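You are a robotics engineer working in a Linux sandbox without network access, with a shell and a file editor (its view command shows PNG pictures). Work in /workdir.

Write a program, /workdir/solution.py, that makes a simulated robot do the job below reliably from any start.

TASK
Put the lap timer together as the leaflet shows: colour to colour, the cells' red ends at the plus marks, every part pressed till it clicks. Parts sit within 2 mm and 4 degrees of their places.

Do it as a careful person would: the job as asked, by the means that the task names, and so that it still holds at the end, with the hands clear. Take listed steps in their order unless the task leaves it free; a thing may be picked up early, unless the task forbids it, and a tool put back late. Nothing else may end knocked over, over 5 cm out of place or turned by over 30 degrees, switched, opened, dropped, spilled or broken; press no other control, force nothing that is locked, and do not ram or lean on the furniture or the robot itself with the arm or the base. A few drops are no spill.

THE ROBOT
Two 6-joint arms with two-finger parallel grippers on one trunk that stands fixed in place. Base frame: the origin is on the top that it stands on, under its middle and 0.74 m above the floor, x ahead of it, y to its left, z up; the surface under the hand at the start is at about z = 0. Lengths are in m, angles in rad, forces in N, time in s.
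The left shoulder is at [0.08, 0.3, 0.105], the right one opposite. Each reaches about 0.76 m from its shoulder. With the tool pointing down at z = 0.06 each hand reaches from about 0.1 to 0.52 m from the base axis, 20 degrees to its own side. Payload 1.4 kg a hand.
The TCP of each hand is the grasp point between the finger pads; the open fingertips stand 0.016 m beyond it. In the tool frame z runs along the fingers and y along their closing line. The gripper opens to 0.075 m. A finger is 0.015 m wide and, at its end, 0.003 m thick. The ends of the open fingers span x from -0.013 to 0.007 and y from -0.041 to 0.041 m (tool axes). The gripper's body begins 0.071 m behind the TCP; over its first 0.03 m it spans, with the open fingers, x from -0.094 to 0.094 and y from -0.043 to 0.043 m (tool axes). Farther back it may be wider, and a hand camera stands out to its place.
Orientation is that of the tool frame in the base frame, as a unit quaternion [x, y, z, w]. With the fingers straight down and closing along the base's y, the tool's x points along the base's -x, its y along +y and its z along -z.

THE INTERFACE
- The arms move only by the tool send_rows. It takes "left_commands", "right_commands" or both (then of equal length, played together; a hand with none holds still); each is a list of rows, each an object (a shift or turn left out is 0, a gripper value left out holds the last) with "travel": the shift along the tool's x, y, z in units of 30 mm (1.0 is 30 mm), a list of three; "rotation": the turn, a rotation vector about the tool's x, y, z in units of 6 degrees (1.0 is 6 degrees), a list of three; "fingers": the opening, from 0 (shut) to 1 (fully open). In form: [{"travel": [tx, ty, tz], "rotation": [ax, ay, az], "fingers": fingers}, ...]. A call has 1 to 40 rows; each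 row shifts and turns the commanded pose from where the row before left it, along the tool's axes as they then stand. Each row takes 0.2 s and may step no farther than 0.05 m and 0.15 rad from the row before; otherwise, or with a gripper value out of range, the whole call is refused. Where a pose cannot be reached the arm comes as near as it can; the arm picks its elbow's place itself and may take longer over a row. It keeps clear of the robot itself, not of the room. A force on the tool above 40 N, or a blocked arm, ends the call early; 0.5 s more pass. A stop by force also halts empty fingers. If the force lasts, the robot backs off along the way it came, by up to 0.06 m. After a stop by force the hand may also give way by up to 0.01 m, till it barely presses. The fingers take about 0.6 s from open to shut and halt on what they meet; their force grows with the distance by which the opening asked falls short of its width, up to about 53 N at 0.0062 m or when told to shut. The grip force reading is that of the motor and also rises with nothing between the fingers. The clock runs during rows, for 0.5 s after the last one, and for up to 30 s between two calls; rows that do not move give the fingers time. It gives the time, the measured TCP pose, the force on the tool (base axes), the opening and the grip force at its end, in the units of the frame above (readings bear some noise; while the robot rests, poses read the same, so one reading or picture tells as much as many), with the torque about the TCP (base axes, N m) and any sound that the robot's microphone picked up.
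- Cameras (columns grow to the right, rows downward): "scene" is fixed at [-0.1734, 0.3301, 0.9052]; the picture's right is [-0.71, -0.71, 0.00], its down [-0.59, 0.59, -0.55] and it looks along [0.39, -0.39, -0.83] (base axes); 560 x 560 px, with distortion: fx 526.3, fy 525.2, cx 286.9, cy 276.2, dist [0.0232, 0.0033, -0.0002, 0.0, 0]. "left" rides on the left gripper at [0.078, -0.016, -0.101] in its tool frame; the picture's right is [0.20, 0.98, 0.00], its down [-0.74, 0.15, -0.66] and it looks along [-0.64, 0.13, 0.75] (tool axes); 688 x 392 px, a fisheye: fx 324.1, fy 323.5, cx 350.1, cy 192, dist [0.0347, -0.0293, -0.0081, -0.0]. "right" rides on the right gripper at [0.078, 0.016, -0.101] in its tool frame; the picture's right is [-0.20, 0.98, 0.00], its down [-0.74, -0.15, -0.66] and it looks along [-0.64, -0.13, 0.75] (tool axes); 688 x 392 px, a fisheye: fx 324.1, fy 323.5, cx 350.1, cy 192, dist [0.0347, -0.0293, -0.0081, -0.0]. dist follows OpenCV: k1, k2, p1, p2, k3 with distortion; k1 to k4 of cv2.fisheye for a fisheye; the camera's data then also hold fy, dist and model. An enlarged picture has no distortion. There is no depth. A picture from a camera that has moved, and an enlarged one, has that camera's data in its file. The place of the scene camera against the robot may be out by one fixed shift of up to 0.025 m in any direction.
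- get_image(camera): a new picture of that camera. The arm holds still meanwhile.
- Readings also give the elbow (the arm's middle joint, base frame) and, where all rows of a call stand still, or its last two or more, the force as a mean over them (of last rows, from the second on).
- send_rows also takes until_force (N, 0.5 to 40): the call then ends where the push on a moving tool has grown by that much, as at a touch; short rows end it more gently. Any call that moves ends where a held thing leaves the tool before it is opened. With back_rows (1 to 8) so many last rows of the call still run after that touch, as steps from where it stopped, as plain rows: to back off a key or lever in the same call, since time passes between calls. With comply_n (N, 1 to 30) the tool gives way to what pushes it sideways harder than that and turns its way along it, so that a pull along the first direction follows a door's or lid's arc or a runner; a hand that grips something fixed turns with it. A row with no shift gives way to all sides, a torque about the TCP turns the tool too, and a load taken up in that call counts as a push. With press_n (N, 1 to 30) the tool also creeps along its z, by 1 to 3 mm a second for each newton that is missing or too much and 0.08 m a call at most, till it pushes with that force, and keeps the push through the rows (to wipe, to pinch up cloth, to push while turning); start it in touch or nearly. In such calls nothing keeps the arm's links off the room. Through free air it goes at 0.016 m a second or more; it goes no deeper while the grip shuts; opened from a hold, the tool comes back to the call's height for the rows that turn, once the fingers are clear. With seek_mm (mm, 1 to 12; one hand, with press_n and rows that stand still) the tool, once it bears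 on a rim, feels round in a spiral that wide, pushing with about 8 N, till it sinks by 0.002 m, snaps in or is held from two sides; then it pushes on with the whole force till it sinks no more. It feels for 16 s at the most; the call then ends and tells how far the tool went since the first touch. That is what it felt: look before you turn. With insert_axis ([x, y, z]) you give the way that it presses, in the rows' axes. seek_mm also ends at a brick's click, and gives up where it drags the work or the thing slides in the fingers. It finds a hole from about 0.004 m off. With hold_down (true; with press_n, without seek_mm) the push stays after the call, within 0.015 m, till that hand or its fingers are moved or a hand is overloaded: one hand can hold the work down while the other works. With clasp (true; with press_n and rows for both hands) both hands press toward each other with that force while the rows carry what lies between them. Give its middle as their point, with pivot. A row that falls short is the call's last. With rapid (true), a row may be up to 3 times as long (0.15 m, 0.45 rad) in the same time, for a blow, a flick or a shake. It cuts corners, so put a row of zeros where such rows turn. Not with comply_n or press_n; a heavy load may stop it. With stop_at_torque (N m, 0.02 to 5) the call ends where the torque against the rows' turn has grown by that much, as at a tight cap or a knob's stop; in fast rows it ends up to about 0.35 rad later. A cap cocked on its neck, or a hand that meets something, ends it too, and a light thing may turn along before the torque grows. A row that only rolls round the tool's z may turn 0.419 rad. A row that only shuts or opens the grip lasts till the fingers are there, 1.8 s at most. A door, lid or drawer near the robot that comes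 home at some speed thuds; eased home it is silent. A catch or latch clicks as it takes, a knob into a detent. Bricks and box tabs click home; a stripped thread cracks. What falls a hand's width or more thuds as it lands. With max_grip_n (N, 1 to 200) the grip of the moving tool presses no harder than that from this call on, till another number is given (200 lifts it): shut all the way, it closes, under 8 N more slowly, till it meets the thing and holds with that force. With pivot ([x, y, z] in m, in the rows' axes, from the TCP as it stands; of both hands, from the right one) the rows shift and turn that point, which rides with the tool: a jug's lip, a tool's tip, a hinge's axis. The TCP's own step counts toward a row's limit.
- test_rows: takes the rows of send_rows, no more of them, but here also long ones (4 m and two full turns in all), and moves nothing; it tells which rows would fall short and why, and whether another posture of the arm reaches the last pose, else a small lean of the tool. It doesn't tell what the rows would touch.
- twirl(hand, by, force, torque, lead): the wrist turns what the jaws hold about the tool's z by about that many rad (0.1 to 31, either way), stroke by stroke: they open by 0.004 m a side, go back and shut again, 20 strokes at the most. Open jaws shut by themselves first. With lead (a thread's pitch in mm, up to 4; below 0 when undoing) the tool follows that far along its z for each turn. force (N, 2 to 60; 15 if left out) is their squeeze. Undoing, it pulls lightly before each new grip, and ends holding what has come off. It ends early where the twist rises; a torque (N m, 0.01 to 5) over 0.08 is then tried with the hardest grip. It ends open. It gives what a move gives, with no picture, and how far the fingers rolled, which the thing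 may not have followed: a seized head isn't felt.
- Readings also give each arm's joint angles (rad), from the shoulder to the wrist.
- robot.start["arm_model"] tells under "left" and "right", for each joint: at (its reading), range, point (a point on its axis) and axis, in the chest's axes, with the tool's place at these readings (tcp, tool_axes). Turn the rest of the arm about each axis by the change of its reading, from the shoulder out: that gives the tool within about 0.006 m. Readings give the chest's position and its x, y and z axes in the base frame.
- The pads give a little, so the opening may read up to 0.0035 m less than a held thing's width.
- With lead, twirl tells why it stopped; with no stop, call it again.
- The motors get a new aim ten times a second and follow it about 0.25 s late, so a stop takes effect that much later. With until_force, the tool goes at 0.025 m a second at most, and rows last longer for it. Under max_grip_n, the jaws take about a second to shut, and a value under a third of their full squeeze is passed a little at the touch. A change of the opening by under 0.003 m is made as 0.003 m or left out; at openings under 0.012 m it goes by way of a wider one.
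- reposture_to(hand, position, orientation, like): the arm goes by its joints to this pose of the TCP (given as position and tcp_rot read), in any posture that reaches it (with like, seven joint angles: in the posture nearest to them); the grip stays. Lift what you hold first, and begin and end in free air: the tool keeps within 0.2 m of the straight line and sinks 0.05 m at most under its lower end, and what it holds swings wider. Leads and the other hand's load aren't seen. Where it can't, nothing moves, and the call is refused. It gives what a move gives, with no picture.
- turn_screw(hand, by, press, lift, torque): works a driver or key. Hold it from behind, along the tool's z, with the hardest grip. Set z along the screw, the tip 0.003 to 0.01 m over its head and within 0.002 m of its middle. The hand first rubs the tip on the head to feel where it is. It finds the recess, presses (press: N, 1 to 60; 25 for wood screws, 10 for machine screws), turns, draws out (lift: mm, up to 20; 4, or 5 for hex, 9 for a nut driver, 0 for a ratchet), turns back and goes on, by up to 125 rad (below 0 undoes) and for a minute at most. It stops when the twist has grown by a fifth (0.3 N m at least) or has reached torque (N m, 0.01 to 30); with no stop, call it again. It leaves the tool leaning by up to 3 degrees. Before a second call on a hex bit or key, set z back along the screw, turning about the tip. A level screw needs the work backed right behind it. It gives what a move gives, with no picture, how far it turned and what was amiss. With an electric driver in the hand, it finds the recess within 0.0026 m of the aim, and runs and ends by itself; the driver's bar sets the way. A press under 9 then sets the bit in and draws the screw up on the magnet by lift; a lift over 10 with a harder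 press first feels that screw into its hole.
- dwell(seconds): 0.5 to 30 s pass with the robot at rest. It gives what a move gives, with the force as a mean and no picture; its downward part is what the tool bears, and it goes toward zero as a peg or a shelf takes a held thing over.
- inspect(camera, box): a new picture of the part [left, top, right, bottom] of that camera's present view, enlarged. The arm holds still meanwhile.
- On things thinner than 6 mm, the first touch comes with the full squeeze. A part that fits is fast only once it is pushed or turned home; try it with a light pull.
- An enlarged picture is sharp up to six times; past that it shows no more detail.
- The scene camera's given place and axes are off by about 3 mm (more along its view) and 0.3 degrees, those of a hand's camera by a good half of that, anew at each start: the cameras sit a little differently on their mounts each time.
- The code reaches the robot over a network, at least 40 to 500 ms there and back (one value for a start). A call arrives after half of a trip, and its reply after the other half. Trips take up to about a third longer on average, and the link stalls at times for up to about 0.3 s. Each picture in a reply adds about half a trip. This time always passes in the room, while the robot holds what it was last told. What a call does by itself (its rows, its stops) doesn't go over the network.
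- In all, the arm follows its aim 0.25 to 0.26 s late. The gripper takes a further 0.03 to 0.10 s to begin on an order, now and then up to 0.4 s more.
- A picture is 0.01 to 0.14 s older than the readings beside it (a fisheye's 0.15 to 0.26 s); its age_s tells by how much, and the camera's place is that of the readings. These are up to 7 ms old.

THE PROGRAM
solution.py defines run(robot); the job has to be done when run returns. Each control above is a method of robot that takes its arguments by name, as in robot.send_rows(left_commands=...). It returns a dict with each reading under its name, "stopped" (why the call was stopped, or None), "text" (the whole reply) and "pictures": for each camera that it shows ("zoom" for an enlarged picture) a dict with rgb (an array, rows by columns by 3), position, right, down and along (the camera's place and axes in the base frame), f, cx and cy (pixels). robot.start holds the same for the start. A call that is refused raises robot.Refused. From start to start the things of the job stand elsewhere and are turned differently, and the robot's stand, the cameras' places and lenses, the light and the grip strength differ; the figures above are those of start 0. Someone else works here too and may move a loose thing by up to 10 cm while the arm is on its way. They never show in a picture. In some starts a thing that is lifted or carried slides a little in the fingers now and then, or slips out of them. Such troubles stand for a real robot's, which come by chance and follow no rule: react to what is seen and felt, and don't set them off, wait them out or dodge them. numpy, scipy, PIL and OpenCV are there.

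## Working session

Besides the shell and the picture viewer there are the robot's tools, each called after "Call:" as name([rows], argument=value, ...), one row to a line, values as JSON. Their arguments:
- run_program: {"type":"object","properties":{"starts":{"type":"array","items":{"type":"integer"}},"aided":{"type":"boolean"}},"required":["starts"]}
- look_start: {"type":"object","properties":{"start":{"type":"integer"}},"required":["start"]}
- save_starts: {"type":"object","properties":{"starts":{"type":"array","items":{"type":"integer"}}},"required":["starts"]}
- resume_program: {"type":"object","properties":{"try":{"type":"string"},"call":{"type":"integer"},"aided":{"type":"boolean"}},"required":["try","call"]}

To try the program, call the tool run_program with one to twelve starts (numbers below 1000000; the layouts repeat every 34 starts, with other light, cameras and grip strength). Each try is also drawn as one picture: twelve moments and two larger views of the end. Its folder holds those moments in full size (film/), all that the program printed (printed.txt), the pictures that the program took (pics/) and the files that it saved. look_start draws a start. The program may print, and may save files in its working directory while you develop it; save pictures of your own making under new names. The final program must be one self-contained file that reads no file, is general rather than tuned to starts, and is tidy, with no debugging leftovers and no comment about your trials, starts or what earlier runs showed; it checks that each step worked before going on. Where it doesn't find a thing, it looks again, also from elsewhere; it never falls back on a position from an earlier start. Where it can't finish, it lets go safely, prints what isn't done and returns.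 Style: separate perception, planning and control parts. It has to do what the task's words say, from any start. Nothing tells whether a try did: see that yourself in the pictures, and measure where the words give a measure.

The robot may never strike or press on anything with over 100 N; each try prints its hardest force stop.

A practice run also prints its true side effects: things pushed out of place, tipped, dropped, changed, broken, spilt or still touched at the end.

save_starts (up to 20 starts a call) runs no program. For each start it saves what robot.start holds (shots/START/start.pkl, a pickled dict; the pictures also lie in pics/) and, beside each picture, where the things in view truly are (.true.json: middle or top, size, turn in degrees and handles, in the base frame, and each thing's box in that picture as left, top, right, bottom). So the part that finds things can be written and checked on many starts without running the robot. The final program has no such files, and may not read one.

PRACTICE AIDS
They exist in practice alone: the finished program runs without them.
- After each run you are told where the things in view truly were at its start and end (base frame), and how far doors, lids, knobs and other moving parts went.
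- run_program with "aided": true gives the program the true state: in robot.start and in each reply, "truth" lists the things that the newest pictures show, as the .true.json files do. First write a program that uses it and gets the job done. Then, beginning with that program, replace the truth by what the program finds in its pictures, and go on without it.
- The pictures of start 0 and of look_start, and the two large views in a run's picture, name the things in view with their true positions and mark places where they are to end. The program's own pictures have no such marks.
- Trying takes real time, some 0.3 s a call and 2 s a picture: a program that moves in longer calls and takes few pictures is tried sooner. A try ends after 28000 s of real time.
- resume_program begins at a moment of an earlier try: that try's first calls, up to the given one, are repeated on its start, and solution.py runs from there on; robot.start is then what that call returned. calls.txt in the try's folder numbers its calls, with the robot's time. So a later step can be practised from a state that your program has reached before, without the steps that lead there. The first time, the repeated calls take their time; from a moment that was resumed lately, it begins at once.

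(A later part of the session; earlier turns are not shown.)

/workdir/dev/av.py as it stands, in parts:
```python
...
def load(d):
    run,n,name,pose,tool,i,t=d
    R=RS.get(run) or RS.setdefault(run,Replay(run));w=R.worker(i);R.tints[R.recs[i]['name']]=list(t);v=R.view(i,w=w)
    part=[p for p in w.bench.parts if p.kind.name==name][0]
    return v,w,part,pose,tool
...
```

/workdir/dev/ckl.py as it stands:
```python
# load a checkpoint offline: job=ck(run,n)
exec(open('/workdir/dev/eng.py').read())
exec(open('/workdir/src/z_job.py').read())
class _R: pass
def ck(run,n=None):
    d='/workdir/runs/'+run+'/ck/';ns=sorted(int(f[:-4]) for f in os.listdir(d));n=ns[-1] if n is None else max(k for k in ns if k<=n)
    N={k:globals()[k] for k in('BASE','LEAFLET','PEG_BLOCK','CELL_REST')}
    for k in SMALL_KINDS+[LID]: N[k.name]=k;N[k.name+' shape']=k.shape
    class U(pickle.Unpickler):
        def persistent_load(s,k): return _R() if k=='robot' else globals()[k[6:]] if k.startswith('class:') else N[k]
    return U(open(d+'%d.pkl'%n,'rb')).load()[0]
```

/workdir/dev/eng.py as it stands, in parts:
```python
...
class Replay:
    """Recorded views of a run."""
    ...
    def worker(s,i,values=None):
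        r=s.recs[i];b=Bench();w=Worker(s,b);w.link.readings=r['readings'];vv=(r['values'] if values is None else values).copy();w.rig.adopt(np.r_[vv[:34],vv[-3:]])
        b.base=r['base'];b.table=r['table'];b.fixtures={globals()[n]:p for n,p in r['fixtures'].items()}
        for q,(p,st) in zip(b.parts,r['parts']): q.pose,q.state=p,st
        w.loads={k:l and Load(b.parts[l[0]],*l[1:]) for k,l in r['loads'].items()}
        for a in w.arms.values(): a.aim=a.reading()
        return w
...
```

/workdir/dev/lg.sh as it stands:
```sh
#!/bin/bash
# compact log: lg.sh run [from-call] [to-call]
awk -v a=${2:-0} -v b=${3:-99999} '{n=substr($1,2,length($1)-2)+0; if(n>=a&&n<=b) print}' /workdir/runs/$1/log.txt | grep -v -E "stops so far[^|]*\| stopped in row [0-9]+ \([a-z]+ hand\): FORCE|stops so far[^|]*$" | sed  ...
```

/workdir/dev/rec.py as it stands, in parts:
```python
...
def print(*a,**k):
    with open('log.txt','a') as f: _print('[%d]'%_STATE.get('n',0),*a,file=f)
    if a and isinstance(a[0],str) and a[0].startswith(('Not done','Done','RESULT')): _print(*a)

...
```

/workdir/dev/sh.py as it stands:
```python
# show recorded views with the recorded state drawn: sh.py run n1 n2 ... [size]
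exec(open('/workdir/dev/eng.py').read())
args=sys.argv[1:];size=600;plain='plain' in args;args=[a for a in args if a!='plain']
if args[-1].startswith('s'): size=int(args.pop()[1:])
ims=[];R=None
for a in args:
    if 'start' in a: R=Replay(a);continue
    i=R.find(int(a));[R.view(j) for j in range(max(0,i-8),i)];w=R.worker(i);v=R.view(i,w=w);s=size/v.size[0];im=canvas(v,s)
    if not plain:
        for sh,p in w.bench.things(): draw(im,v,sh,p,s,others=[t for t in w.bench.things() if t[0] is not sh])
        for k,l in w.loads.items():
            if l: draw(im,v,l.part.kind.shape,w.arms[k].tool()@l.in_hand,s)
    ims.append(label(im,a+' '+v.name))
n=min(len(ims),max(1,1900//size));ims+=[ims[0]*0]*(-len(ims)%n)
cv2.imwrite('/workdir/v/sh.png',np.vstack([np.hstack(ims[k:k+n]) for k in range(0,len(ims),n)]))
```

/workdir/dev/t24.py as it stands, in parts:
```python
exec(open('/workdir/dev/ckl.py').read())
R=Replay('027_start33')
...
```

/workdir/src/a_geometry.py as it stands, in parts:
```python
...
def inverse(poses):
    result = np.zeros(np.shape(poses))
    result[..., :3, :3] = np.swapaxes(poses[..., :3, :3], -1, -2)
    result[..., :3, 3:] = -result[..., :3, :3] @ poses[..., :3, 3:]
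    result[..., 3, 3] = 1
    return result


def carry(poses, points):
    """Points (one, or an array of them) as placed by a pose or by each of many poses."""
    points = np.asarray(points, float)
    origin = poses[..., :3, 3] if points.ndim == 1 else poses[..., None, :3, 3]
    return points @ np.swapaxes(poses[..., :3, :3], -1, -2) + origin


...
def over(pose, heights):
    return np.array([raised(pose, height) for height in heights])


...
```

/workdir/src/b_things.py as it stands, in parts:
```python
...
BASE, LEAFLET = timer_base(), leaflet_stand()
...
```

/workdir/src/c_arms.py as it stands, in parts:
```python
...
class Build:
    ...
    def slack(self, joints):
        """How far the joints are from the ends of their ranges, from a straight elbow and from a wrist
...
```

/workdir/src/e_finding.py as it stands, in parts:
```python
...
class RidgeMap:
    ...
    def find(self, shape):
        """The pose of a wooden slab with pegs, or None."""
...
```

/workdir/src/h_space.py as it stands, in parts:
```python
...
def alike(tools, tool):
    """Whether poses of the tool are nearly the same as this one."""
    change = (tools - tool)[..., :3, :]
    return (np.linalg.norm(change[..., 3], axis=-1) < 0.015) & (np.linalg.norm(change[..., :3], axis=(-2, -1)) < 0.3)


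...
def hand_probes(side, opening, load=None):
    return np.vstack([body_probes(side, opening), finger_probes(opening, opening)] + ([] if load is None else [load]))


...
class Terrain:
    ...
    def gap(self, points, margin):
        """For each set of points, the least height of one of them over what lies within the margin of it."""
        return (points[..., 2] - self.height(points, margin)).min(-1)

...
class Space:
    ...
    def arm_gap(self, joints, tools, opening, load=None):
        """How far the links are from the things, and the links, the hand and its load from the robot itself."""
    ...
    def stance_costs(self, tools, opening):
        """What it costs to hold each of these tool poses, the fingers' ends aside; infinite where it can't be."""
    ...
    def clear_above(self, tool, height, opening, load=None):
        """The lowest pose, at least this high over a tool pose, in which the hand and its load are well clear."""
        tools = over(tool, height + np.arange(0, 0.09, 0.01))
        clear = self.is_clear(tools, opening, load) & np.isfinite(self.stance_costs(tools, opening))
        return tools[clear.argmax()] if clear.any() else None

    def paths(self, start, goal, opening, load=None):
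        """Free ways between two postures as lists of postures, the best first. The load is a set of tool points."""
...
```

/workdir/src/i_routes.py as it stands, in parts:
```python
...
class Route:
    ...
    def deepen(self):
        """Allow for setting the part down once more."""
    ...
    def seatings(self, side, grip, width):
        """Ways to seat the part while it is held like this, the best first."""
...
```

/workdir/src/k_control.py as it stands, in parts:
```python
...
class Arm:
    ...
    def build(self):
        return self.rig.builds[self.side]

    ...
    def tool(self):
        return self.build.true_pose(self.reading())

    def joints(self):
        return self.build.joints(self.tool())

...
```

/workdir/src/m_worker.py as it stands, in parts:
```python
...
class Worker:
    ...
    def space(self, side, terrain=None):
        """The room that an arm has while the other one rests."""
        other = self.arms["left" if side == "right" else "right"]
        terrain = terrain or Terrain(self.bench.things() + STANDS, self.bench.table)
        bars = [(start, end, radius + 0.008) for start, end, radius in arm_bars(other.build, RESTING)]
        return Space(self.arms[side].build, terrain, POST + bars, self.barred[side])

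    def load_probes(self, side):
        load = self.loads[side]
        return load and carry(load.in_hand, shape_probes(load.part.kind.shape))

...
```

```bash
cd /workdir && grep -B3 -m1 leant runs/017_start9/log.txt | cut -c1-160; cat > dev/t25.py <<'E'
exec(open('/workdir/dev/ckl.py').read())
job=ck('027_start30',526);w=job.worker;h=job.handler;side='right';arm=w.arms[side];load=w.loads[side]
print(w.bench.base[:3,3],w.bench.table,{k:len(v) for k,v in w.barred.items()},[ (s is LEAFLET,p[:2,3]) for s,p in w.bench.fixtures.items()])
route=h.route(load.part);print(route.to_go.round(1));S=route.seatings(side,inverse(load.in_hand),load.width)
sp=w.space(side);P=w.load_probes(side)
for m in S:
    print(m.cost,m.tool[:3,3],m.tool[:3,0],m.tool[:3,2])
    tools=over(m.tool,np.r_[0,0.032+np.arange(0,0.09,0.01)]);q=arm.build.joints(tools)
    print(q[0],q[1]);print('clear',sp.terrain.gap(carry(tools,hand_probes(side,m.width,P)),8),'\nstance',sp.stance_costs(tools,m.width),'\nslack',arm.build.slack(q),'\ngap',sp.arm_gap(q,tools,m.width,P))
    t=sp.clear_above(m.tool,0.032,m.width,P);print(t is not None and t[:3,3])
    R=Replay('027_start30');w2=R.worker(R.find(530));q0=w2.arms[side].joints();print('peek',q0,w2.arms[side].tool()[:3,3])
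    if t is not None: print('paths',len(list(sp.paths(q0,arm.build.joints(t),m.width,P))),'alike',alike(t,w2.arms[side].tool()))
route.deepen();print(len(route.places),np.unique(route.places[:,:2,3].round(2),axis=0).tolist());print(np.isfinite(route.stop_costs).any(2).sum(1))
E
python dev/t25.py
```

```text
[297]    width 0.0329
[299]    in hand [597, 595, 261] q0.85 f0.86 [ 0.4  0.5 -2.  -0.3  0.   0.3]
[299] == blue receiver held t 736 cpu 181
[302]    send_rows: the right forearm leant on something, up to 21 N | stops so far: 1 | stopped in row 22 (right hand): the arm was blocked; the commanded pose
[0.299 0.132 0.   ] [[-0.06 -0.47]
 [ 0.72  0.73]] {'left': 0, 'right': 0} [(True, array([0.614, 0.147])), (False, array([0.38, 0.39])), (False, array([ 0.258, -0.072]))]
[[2.1 0.4 1.  0.2 0.  1.4 0.  inf 0.  inf inf inf inf inf]
 [inf inf inf inf inf inf inf inf inf inf inf 1.  inf 2.1]]
0.9708565261811473 [0.298 0.13  0.064] [-0.002 -0.94  -0.342] [-0.002  0.342 -0.94 ]
[ 1.018  0.809  0.941  1.089  1.378 -0.52 ] [ 1.017  0.837  0.763  1.239  1.377 -0.52 ]
clear [-0.045 -0.013 -0.003  0.007  0.017  0.027  0.037  0.047  0.057  0.067] 
stance [0.    0.    0.051 0.182   inf   inf   inf   inf   inf   inf] 
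slack [ 0.381  0.231  0.174  0.109  0.023 -1.    -1.    -1.    -1.    -1.   ] 
gap [0.053 0.053 0.05  0.044 0.039   nan   nan   nan   nan   nan]
False
peek [ 1.3    0.352  1.411  1.046  1.471 -0.254] [0.147 0.09  0.126]
110 [[0.25, -0.26], [0.32, -0.26], [0.37, -0.19], [0.38, -0.25], [0.42, -0.12], [0.43, -0.29], [0.43, -0.23], [0.43, -0.18], [0.48, -0.23], [0.51, -0.27], [0.52, -0.2]]
[  0 106]/workdir/src/h_space.py:85: RuntimeWarning: invalid value encountered in cast
  return np.clip(((points[..., :2] - self.CORNER) / self.CELL + 0.5).astype(np.int32), 0, self.CELLS - 1)
```

```bash
cd /workdir && python dev/sh.py 027_start40 723 739 749 822 859 885 plain s500; W=130 dev/lg.sh 027_start40 900 1119 | grep -E "heard|press 28|prod|timer" | awk '{printf "%s; ", $0; if (NR%3==0) print ""}' | cut -c1-260
```

```text
[902] press 28 [-1.5 1.3 -1.7 -0.8 -1.1 -0.3] False; [908] timer 0.94 489 [1.4 0.2 1.3 -0.1 0.2 0.1] [0.2 0.17 0.34 0.14 0.28 0.09]; [912] prod touch [-0.4 1.4 -0.7 -0.1 0. 0.] False; 
[915] press 28 [-1.9 2.2 -2.3 -0.8 -1.3 0.1] False; [924] timer 0.93 441 [0.4 -0.9 0.3 -0.1 -0. -0.1] [0.08 0.09 0.16 0.12 0.16 0.06]; [928] prod touch [0.5 0.1 2. 0.1 -0.1 -0.1] False; 
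[931] press 28 [0.6 -1.9 -0.2 -0.3 -2.9 0.5] False; [953] timer 0.83 322 [-0.5 -0.7 0.4 -0. -0.2 0.] [0.15 0.14 0.27 0.11 0.15 0.08]; [960] send_rows: heard: snap | stopped in row 4 (right hand): FORCE; 
[968] timer 0.93 434 [-0.5 -0.6 0.3 -0.2 0. -0.1] [0.1 0.1 0.15 0.15 0.16 0.08]; [972] prod touch [-1.5 -0.3 -0.4 -0.1 0.1 0.3] False; [975] press 28 [-3.5 -0.4 -2.1 -1.6 0.5 0.3] False; 
[981] timer 0.98 313 [0.7 -2.3 0.9 -0.2 -0.2 -0.1] [0.34 0.32 0.69 0.31 0.27 0.2]; [985] prod touch [-0.7 0.7 1.1 -0.1 -0.1 -0.2] False; [988] press 28 [-0.7 1.4 -1.2 -1.3 -1.2 -0.] False; 
[994] timer 0.97 466 [2.4 0.1 0.8 -0.1 -0.2 0.2] [0.17 0.08 0.23 0.16 0.14 0.11]; [998] prod touch [1.6 0.8 3.2 -0.2 -0.8 0.2] False; [1005] timer 0.95 474 [1.5 -0.3 1.3 -0.2 0. 0.1] [0.19 0.14 0.32 0.16 0.25 0.09]; 
[1009] prod touch [-0.4 0.1 -0.1 0. -0.3 0.2] False; [1012] press 28 [-1. 1.9 -2.5 -1.3 -1.8 0.2] False; [1018] timer 0.91 376 [1.9 1.9 0.5 -0.1 -0. 0.2] [0.21 0.09 0.37 0.28 0.18 0.14]; 
[1022] prod touch [0.1 -0.3 0.8 -0.2 -0.4 0.1] False; [1025] press 28 [-1.8 -0. -1.8 -1.3 -1.9 -0.3] False; [1031] timer 0.86 435 [-0.4 -0.5 0.6 0.1 -0. -0.1] [0.08 0.08 0.14 0.12 0.17 0.07]; 
[1035] prod touch [0.4 0.7 1.5 0.2 -0.7 0.3] False; [1038] press 28 [0.3 4.6 0.2 0.9 -2.1 -0.1] False; [1044] timer 0.95 459 [0.9 1.1 0.2 -0.1 -0. 0.2] [0.07 0.16 0.19 0.17 0.13 0.06]; 
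[1048] prod touch [-0.3 0.2 -0.1 -0.3 -0.1 -0.1] False; [1051] press 28 [-1.5 0.4 -1.9 -1.5 0.1 0.] False; [1057] timer 0.98 271 [0.2 -2. 1.8 -0. -0.1 -0.2] [0.35 0.52 0.98 0.37 0.26 0.21]; 
[1061] prod touch [0.4 -0.9 0.7 -0.4 -0.7 0.2] False; [1064] press 28 [0.4 0.5 -2. -1.8 -1.3 0.4] False; [1070] timer 0.93 525 [1. 0.5 0.7 -0.2 -0. 0.2] [0.12 0.08 0.23 0.15 0.21 0.06]; 
[1074] prod touch [1.7 -6.9 4.7 -3. -0.6 -0.] False; [1079] timer 0.96 508 [0.6 -1. 0.7 -0.1 -0. -0.2] [0.16 0.08 0.25 0.14 0.19 0.08]; [1083] prod touch [-0.4 0.9 0.1 -0.6 -0.1 -0.2] False; 
[1086] press 28 [-1.1 0.9 -2. -1.5 -1. -0.3] False; [1092] timer 0.95 483 [1.3 0.1 1.2 -0.1 0.2 0.1] [0.21 0.17 0.35 0.14 0.28 0.09]; [1096] prod touch [-0.4 -0.3 0.3 -0.4 -0.2 0.1] False; 
[1099] press 28 [-1. 0.8 -2.2 -1.1 -1.7 0.2] False; [1108] timer 0.96 433 [-0.2 -0.4 0. -0.1 -0.1 -0.] [0.08 0.09 0.16 0.12 0.16 0.06]; [1112] prod touch [0.3 -1.6 1.2 -0.1 -0. 0.5] False; 
[1115] press 28 [-0.1 -3.1 -0.6 -0.3 -2.7 0.5] False; 
```

```bash
cd /workdir && wc -l src/*.py && cat dev/opts.py && cat src/p_handling.py
```

```text
   335 src/a_geometry.py
   177 src/b_things.py
   116 src/c_arms.py
   279 src/d_vision.py
   236 src/e_finding.py
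    55 src/f_calibration.py
    76 src/g_bench.py
   227 src/h_space.py
   210 src/i_routes.py
   149 src/k_control.py
   153 src/m_worker.py
   167 src/n_survey.py
   353 src/p_handling.py
    79 src/z_job.py
  2612 total
STOP=lambda job,part: job.worker.link.readings['time_s']>3000


# ======================================================================================
# Handling the parts
# ======================================================================================

class Blocked(Trouble):
    """No grip can take a part where it lies."""


class Handler:
    """Takes parts, sets them down, and seats them."""

    TOUCH, GRIP_PRESSES, TIP_PRESSES = 6, (10, 16, 22), (10, 18, 28)  # N
    LEAD = 0.012  # how far over its entry a part is lined up
    STEADINESS = 40  # by how much a sighting must be better for it to be believed that a part has slipped

    def __init__(self, worker, survey):
        self.worker, self.survey, self.bench = worker, survey, worker.bench
        self.catches = worker.link.catches
        self.mark = 0  # how many of these sounds came before the work at the present seat

    def spaces(self, *left_out, added=()):
        terrain = Terrain([*self.bench.things(*left_out), *STANDS, *added], self.bench.table)
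        return [self.worker.space(side, terrain) for side in MIRROR]

    def route(self, part, aside=False, *left_out):
        return Route(self.spaces(part, *left_out), self.bench, part, None if aside else self.bench.base @ part.seat)

    def ease(self, part, rivals):
        """How many ways there will be to take a part once its rivals are seated; infinite if there is none now."""
        if part.pose is None:
            return -1
        seated = [(rival.kind.shape, self.bench.base @ rival.seat) for rival in rivals if rival is not part]
        now, later = (Route(self.spaces(part, added=added), self.bench, part, None).choices(part.pose)
                      for added in ([], seated))
        return later if now else np.inf

    def approach(self, moves, height, taking=False):
        """Bring the hand over the first of these moves that it can get to, and bar those that it can't.

        For taking, the fingers are opened wide if there is room, so that the camera sees past them."""
        barred = self.worker.barred
        open_moves = (move for move in moves if not any(alike(move.tool, tool) for tool in barred[move.side]))
        for move in itertools.islice(open_moves, 10):
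            openings = (FULL_OPENING, move.opening) if taking else [move.width]
            if any(self.hover(move, height, opening) for opening in openings) and (taking or self.can_descend(move)):
                return move
            barred[move.side].append(move.tool)
        raise NoWay("the hand can't be brought there")

    def hover(self, move, height, opening):
        worker, side = self.worker, move.side
        tool = worker.space(side).clear_above(move.tool, height, opening, worker.load_probes(side))
        with contextlib.suppress(NoWay):
            if tool is not None:
                worker.go(side, worker.arms[side].build.joints(tool), None if worker.loads[side] else opening)
                return True
        return False

    def can_descend(self, move):
        arm = self.worker.arms[move.side]
        return arm.can_follow(arm.line_to(move.tool))

    def withdraw(self, side, height=HOVER):
        arm = self.worker.arms[side]
        arm.aim = arm.reading()
        arm.slide(raised(arm.tool(), height), speed=0.3)

    def recover(self):
        """After a trouble: note what has left the fingers, and get the hands up and clear."""
        for side, arm in self.worker.arms.items():
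            load = self.worker.loads[side]
            if load:
                arm.aim = arm.reading()
                arm.play([arm.aim] * 3)
            if load and arm.width() < load.width - 0.006:
                load.part.pose, self.worker.loads[side] = arm.tool() @ load.in_hand, None
                self.survey.lose(load.part)
            if not self.worker.space(side).is_clear(arm.tool(), round(arm.width(), 3), self.worker.load_probes(side)):
                self.withdraw(side, 0.03)

    def clear_round(self, part):
        """Move one of a part's neighbours out of the way, best one that alone keeps the fingers from it."""
        def distance(other):
            return length(carry(other.pose, other.kind.shape.middle) - part.pose[:3, 3]) - other.kind.shape.radius

        near = [other for other in self.bench.parts if other is not part and other.state == "loose"
                and other.pose is not None and distance(other) < 0.08]
        for other in sorted(near, key=lambda o: (not self.route(part, False, o).takings(part.pose), distance(o))):
            try:
                return self.deliver(self.take(other, aside=True), aside=True)
            except Blocked:
                continue
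        raise Trouble(f"nothing round the {part.kind.name} can be moved")

    def take(self, part, aside=False):
        """Grip a loose part, lift it and see how it sits in the fingers; tells which hand has it."""
        move = self.hover_over(part, aside)
        part.takings += 1
        if part.takings % 6 == 0:
            raise Trouble(f"the {part.kind.name} has been taken up again and again")
        arm = self.worker.arms[move.side]
        print("   take", part.kind.name, move.side, "cost %.1f" % move.cost, "tool", move.tool[:3, 3], move.tool[2, :3], "w", round(move.width, 4), round(move.opening, 4))  #D
        arm.fingers(move.opening)
        if not self.can_descend(move):
            self.worker.barred[move.side].append(move.tool)
            raise NoWay(f"the hand can't go down to the {part.kind.name}")
        arm.slide(raised(move.tool, HOVER))
        arm.close_in(over(move.tool, (0.04, 0.032, 0.026)))
        arm.sink(0.026, self.TOUCH + 2)
        short = arm.tool()[2, 3] - move.tool[2, 3]
        sank = (difference(arm.tool(), move.tool) / np.repeat([MM, DEG], 3)).round(1)  #D
        if short < 0.006:
            arm.fingers(0)
        print("   sank", sank, "width", arm.width())  #D
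        if short >= 0.006 or not -0.005 < arm.width() - move.width < 0.003:
            arm.fingers(move.opening)
            self.withdraw(move.side)
            raise Trouble(f"the fingers did not get round the {part.kind.name}")
        in_hand = inverse(arm.tool()) @ move.pose
        in_hand[1, 3] -= carry(in_hand @ inverse(move.pose) @ move.tool, PINCH)[1]
        self.worker.loads[move.side], part.state = Load(part, in_hand, move.width), "held"
        self.withdraw(move.side, 0.035)
        self.look_in_hand(move.side)
        return move.side

    def hover_over(self, part, aside):
        """Get a hand over a loose part, and a fresh look at it; the move that takes it from there."""
        move = side = None
        for _ in range(6):
            moves = self.route(part, aside).takings(part.pose, move)
            if moves and move and moves[0].resembles(move):
                return moves[0]
            if moves:
                move = self.approach(moves, HOVER, taking=True)
                side = move.side
            elif side is None:
                side = self.worker.face(part.pose[:3, 3], 0.1 + part.kind.shape.radius * 1.5)
            else:
                raise Blocked(f"no grip can take the {part.kind.name} where it lies")
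            if not self.survey.examine(side, part):
                break
        raise Trouble(f"the {part.kind.name} is not where it was seen")

    def look_in_hand(self, side):
        """Find anew how the part sits in the fingers."""
        arm, load = self.worker.arms[side], self.worker.loads[side]
        kind, tool = load.part.kind, arm.tool()
        pose, pinch = tool @ load.in_hand, carry(tool, PINCH)
        view = self.worker.view(side, carry(pose, kind.shape.middle), kind.shape.radius + 0.015)

        def sight(angle, slip, play=3, swing=10):
            guess = spin_about(pinch, angle * DEG * tool[:3, 1]) @ shift(tool[:3, :3] @ slip) @ pose
            belief = stiffness((play, min(play, 2), play), (1.5, swing, 1.5), tool[:3, :3], pinch - guess[:3, 3])
            sighting = Sighting(view, kind, guess, [], belief, 0.004)
            if tool[:3, 1] @ sighting.fit.covariance[3:, 3:] @ tool[:3, 1] > (3.5 * DEG) ** 2:
                sighting.merit = -np.inf  # seen end on, the part doesn't tell how it has swung
            return sighting

        steady = sight(0, 0 * X, 1.2, 2)
        steady.merit += self.STEADINESS
        best = max(steady, *(sight(angle, 0 * X) for angle in (0, -12, 12)), key=lambda sighting: sighting.merit)
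        if best.fit.quality < 0.55 or best.fill < 0.7:
            slips = itertools.product((0, -15, 15, -35, 35, -60, 60), 0.007 * np.array([0 * X, X, -X, Z, 2 * Z]))
            best = max(best, *(sight(*slip) for slip in slips), key=lambda sighting: sighting.merit)
        print("   in hand", round(best.merit), round(steady.merit), "q%.2f f%.2f" % (best.fit.quality, best.fill), (difference(inverse(tool) @ best.pose, load.in_hand) / np.repeat([MM, DEG], 3)).round(1))  #D
        load.sure = best.fit.quality > 0.45 and best.fill > 0.55
        if load.sure:
            load.in_hand = inverse(tool) @ best.pose

    def deliver(self, side, aside=False):
        """Seat the held part if its grip allows that, else set it down for a better one."""
        load = self.worker.loads[side]
        route, grip = self.route(load.part, aside), inverse(load.in_hand)
        seatings = route.seatings(side, grip, load.width) if load.sure and load.tries < 3 else []
        load.tries += 1
        if load.tries > 6:
            return self.put_down_here(side)
        try:
            timer = self.peek(seatings[0]) if seatings and load.part.kind is LID else None
            move = self.approach(seatings, load.part.kind.entry + self.LEAD)
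        except NoWay:
            return self.set_down(self.approach(route.leavings(side, grip, load.width), 0.025))
        return self.seat(move, timer)

    def set_down(self, move):
        arm, load = self.worker.arms[move.side], self.worker.loads[move.side]
        print("   set down", move.side, "cost %.1f" % move.cost, "tool", move.tool[:3, 3], move.tool[2, :3], "up", move.pose[2, :3])  #D
        lowest = carry(arm.tool() @ load.in_hand, load.part.kind.shape.points)[:, 2].min()
        arm.sink(lowest + 0.008, self.TOUCH)
        self.let_go(move.side, move.opening, move.pose, "loose")

    def put_down_here(self, side):
        arm, load = self.worker.arms[side], self.worker.loads[side]
        arm.sink(arm.tool()[2, 3], self.TOUCH)
        self.let_go(side, load.width + 0.01, arm.tool() @ load.in_hand, "loose")

    def let_go(self, side, opening, pose, state):
        arm, part = self.worker.arms[side], self.worker.loads[side].part
        arm.fingers(opening)
        self.worker.loads[side], part.pose, part.state = None, pose, state
        self.withdraw(side)

    def sight_timer(self, side, point, radius):
        """The timer's pose as a hand's camera sees it round a point."""
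        load = self.worker.loads[side]
        held = [(load.part.kind.shape, self.worker.arms[side].tool() @ load.in_hand)] if load else []
        timer = self.survey.sight_timer(self.worker.view(side, point, radius), held)
        if timer is None:
            self.survey.find_timer(side)
            raise Trouble("the timer can't be made out where it stood")
        return timer

    def peek(self, move):
        """With the lid held to one side, look at the base that it will hide; the timer's pose."""
        side, base = move.side, self.bench.base
        offsets = np.array(list(itertools.product(spaced(-0.16, 0.16, 0.04), spaced(-0.2, 0.2, 0.025), (0.06, 0.1))))
        tools = np.array([shift(base[:3, :3] @ offset) for offset in offsets]) @ move.tool
        shares = self.worker.shares_in_view(side, tools, carry(base, BOARD_SPOTS))
        costs = (self.worker.space(side).stance_costs(tools, move.width) + 12 * np.linalg.norm(offsets, axis=1)
                 - 4 * np.minimum(shares, 0.55))
        try:
            self.approach([Move(side, tools[i], move.pose, move.width, move.opening, costs[i])
                           for i, in cheapest(np.where(shares > 0.35, costs, np.inf))], 0)
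        except NoWay:
            return base
        self.worker.barred[side].append(self.worker.arms[side].tool())
        return self.sight_timer(side, base[:3, 3], 0.13)

    def line_up(self, side, timer):
        """Bring the held part right over its seat; the tool's pose at which it will be seated.

        The timer is sighted anew each time round, unless its pose is given."""
        arm, load = self.worker.arms[side], self.worker.loads[side]
        part, height = load.part, load.part.kind.entry + self.LEAD
        self.look_in_hand(side)
        if not load.sure:
            raise Trouble(f"the {part.kind.name} can't be made out in the fingers")
        for _ in range(5):
            held = arm.tool() @ load.in_hand
            seen = self.sight_timer(side, (self.bench.base @ part.seat)[:3, 3], 0.08) if timer is None else timer
            seat = seen @ part.seat
            if part.kind.round:
                seat = seat @ spins(2, heading((seat[:3, :3].T @ held[:3, :3])[:, 0]))
            goal, error = seat @ inverse(load.in_hand), difference(held, raised(seat, height))
            print("   off by", (error / np.repeat([MM, DEG], 3)).round(1))  #D
            beside = length(error[:2]) > 0.003 or length(error[3:]) > 3 * DEG
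            if not beside and error[2] < 0.01:
                return goal
            arm.close_in(over(goal, [height + (max(error[2], 0) if beside else 0)]))
        raise Trouble(f"the {part.kind.name} can't be lined up with its seat")

    def seat(self, move, timer):
        side = move.side
        arm, part = self.worker.arms[side], self.worker.loads[side].part
        print("   seat", part.kind.name, side, "cost %.1f" % move.cost, "tool", move.tool[:3, 3], move.tool[2, :3], "w", round(move.width, 4), round(move.opening, 4))  #D
        goal, self.mark = self.line_up(side, timer), len(self.catches)
        try:
            self.insert(side, goal)
        except Trouble:
            if not self.clicked():
                raise
        self.push_home(arm, goal, self.GRIP_PRESSES)
        part.presses = 0
        self.let_go(side, move.opening, self.bench.base @ part.seat, "seated" if self.clicked() else "placed")

    def insert(self, side, goal):
        """Lower the held part till it is well into its seat."""
        arm, load = self.worker.arms[side], self.worker.loads[side]
        kind = load.part.kind

        def height():
            return 0 if self.clicked() else arm.tool()[2, 3] - goal[2, 3]

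        if kind is CELL:
            arm.close_in(end_first(goal, goal @ load.in_hand))
        else:
            arm.close_in(over(goal, kind.entry + np.array([0.009, 0.006, 0.004, 0.002])))
        print("   above", (difference(arm.tool(), goal) / np.repeat([MM, DEG], 3)).round(1))  #D
        arm.sink(height() + 0.006, self.TOUCH)
        print("   touch", (difference(arm.tool(), goal) / np.repeat([MM, DEG], 3)).round(1), self.clicked())  #D
        if height() > kind.catch:  #D
            self.worker.view(side, carry(goal @ load.in_hand, kind.shape.middle), kind.shape.radius + 0.02)  #D
        if height() > kind.catch and kind is not CELL:
            arm.feel_for_hole()
            print("   seek", (difference(arm.tool(), goal) / np.repeat([MM, DEG], 3)).round(1), self.clicked())  #D
        if height() > kind.catch + 1.5 * MM:
            raise Trouble(f"the {kind.name} did not go into its seat")

    def clicked(self):
        return 1 in self.catches[self.mark:]

    def push_home(self, arm, goal, forces):
        """Push ever harder till the catch holds, unless the tool gets too low or too far aside to bear on the part."""
        for force in forces:
            off = (arm.tool() - goal)[:3, 3]
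            if sum(self.catches[self.mark:]) <= 0 and off[2] > -0.004 and length(off[:2]) < 0.007:
                arm.sink(0.03, force)
                print("   press", force, (difference(arm.tool(), goal) / np.repeat([MM, DEG], 3)).round(1), self.clicked())  #D

    def press(self, part):
        """Press a part that has not clicked; from the second time on, only if it is seen to sit right."""
        part.presses += 1
        if part.presses > 1:
            self.check_seat(part)
        self.prod(part)
        if not self.clicked():
            raise Trouble(f"the {part.kind.name} does not click")
        part.state = "seated"

    def check_seat(self, part):
        seat = self.bench.base @ part.seat
        side = self.worker.face(carry(seat, part.kind.button), 0.1 + part.kind.shape.radius * 1.5)
        if not self.survey.examine(side, part):
            raise Trouble(f"the {part.kind.name} is not on its seat")
        error = difference(part.pose, seat)
        skew = angle_between(part.pose[:3, 2], seat[:3, 2]) if part.kind.round else length(error[3:])
        if length(error[:2]) > 0.005 or skew > (4 if part.kind is LID else 9) * DEG or part.presses > 3:
            part.state = "loose"
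            raise Trouble(f"the {part.kind.name} sits askew")
        part.pose = seat

    def prod(self, part):
        """Push a part with the shut fingertips, if they find it at about the height of its seat."""
        point, above = carry(self.bench.base @ part.seat, part.kind.button), 3 * MM
        frames = (spins(2, evenly(24))[:, None] @ spins(1, np.array([-24, -12, 0, 12, 24]) * DEG)).reshape(-1, 4, 4)
        tools = shift(point + above * Z) @ spin(np.pi * X) @ frames @ shift(-FINGERTIP)
        costs = np.array([hold_costs(space, tools, np.zeros(len(tools)))[0] for space in self.spaces()])
        moves = [Move(list(MIRROR)[a], tools[t], part.pose, 0, 0, costs[a, t]) for a, t in cheapest(costs)]
        move = self.approach(moves, 0.03)
        arm = self.worker.arms[move.side]
        self.worker.barred[move.side].append(move.tool)  # a second push is to come from another side
        goal = raised(self.sight_timer(move.side, point, 0.08) @ inverse(self.bench.base) @ move.tool, -above)
        arm.close_in(over(goal, (0.028, 0.023, 0.02)))
        arm.sink(0.026, self.TOUCH)
        print("   prod touch", (difference(arm.tool(), goal) / np.repeat([MM, DEG], 3)).round(1), self.clicked())  #D
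        if arm.tool()[2, 3] - goal[2, 3] < part.kind.catch + 3 * MM:
            self.push_home(arm, goal, self.TIP_PRESSES)
        self.withdraw(move.side)

    def undone(self):
        """Whether a catch that was heard to come undone has not been heard to take again."""
        return -1 in self.catches and sum(self.catches) < len(self.bench.mounted())

    def secure(self, parts):
        """As long as a catch is undone, press the parts again that can be got at, the last one first."""
        covered = next((number for number, part in enumerate(parts) if part.kind is LID), 0)
        for part in 2 * parts[covered:][::-1]:
            if part.state == "seated" and self.undone():
                self.mark = len(self.catches)
                with contextlib.suppress(*SETBACKS):
                    self.prod(part)
```

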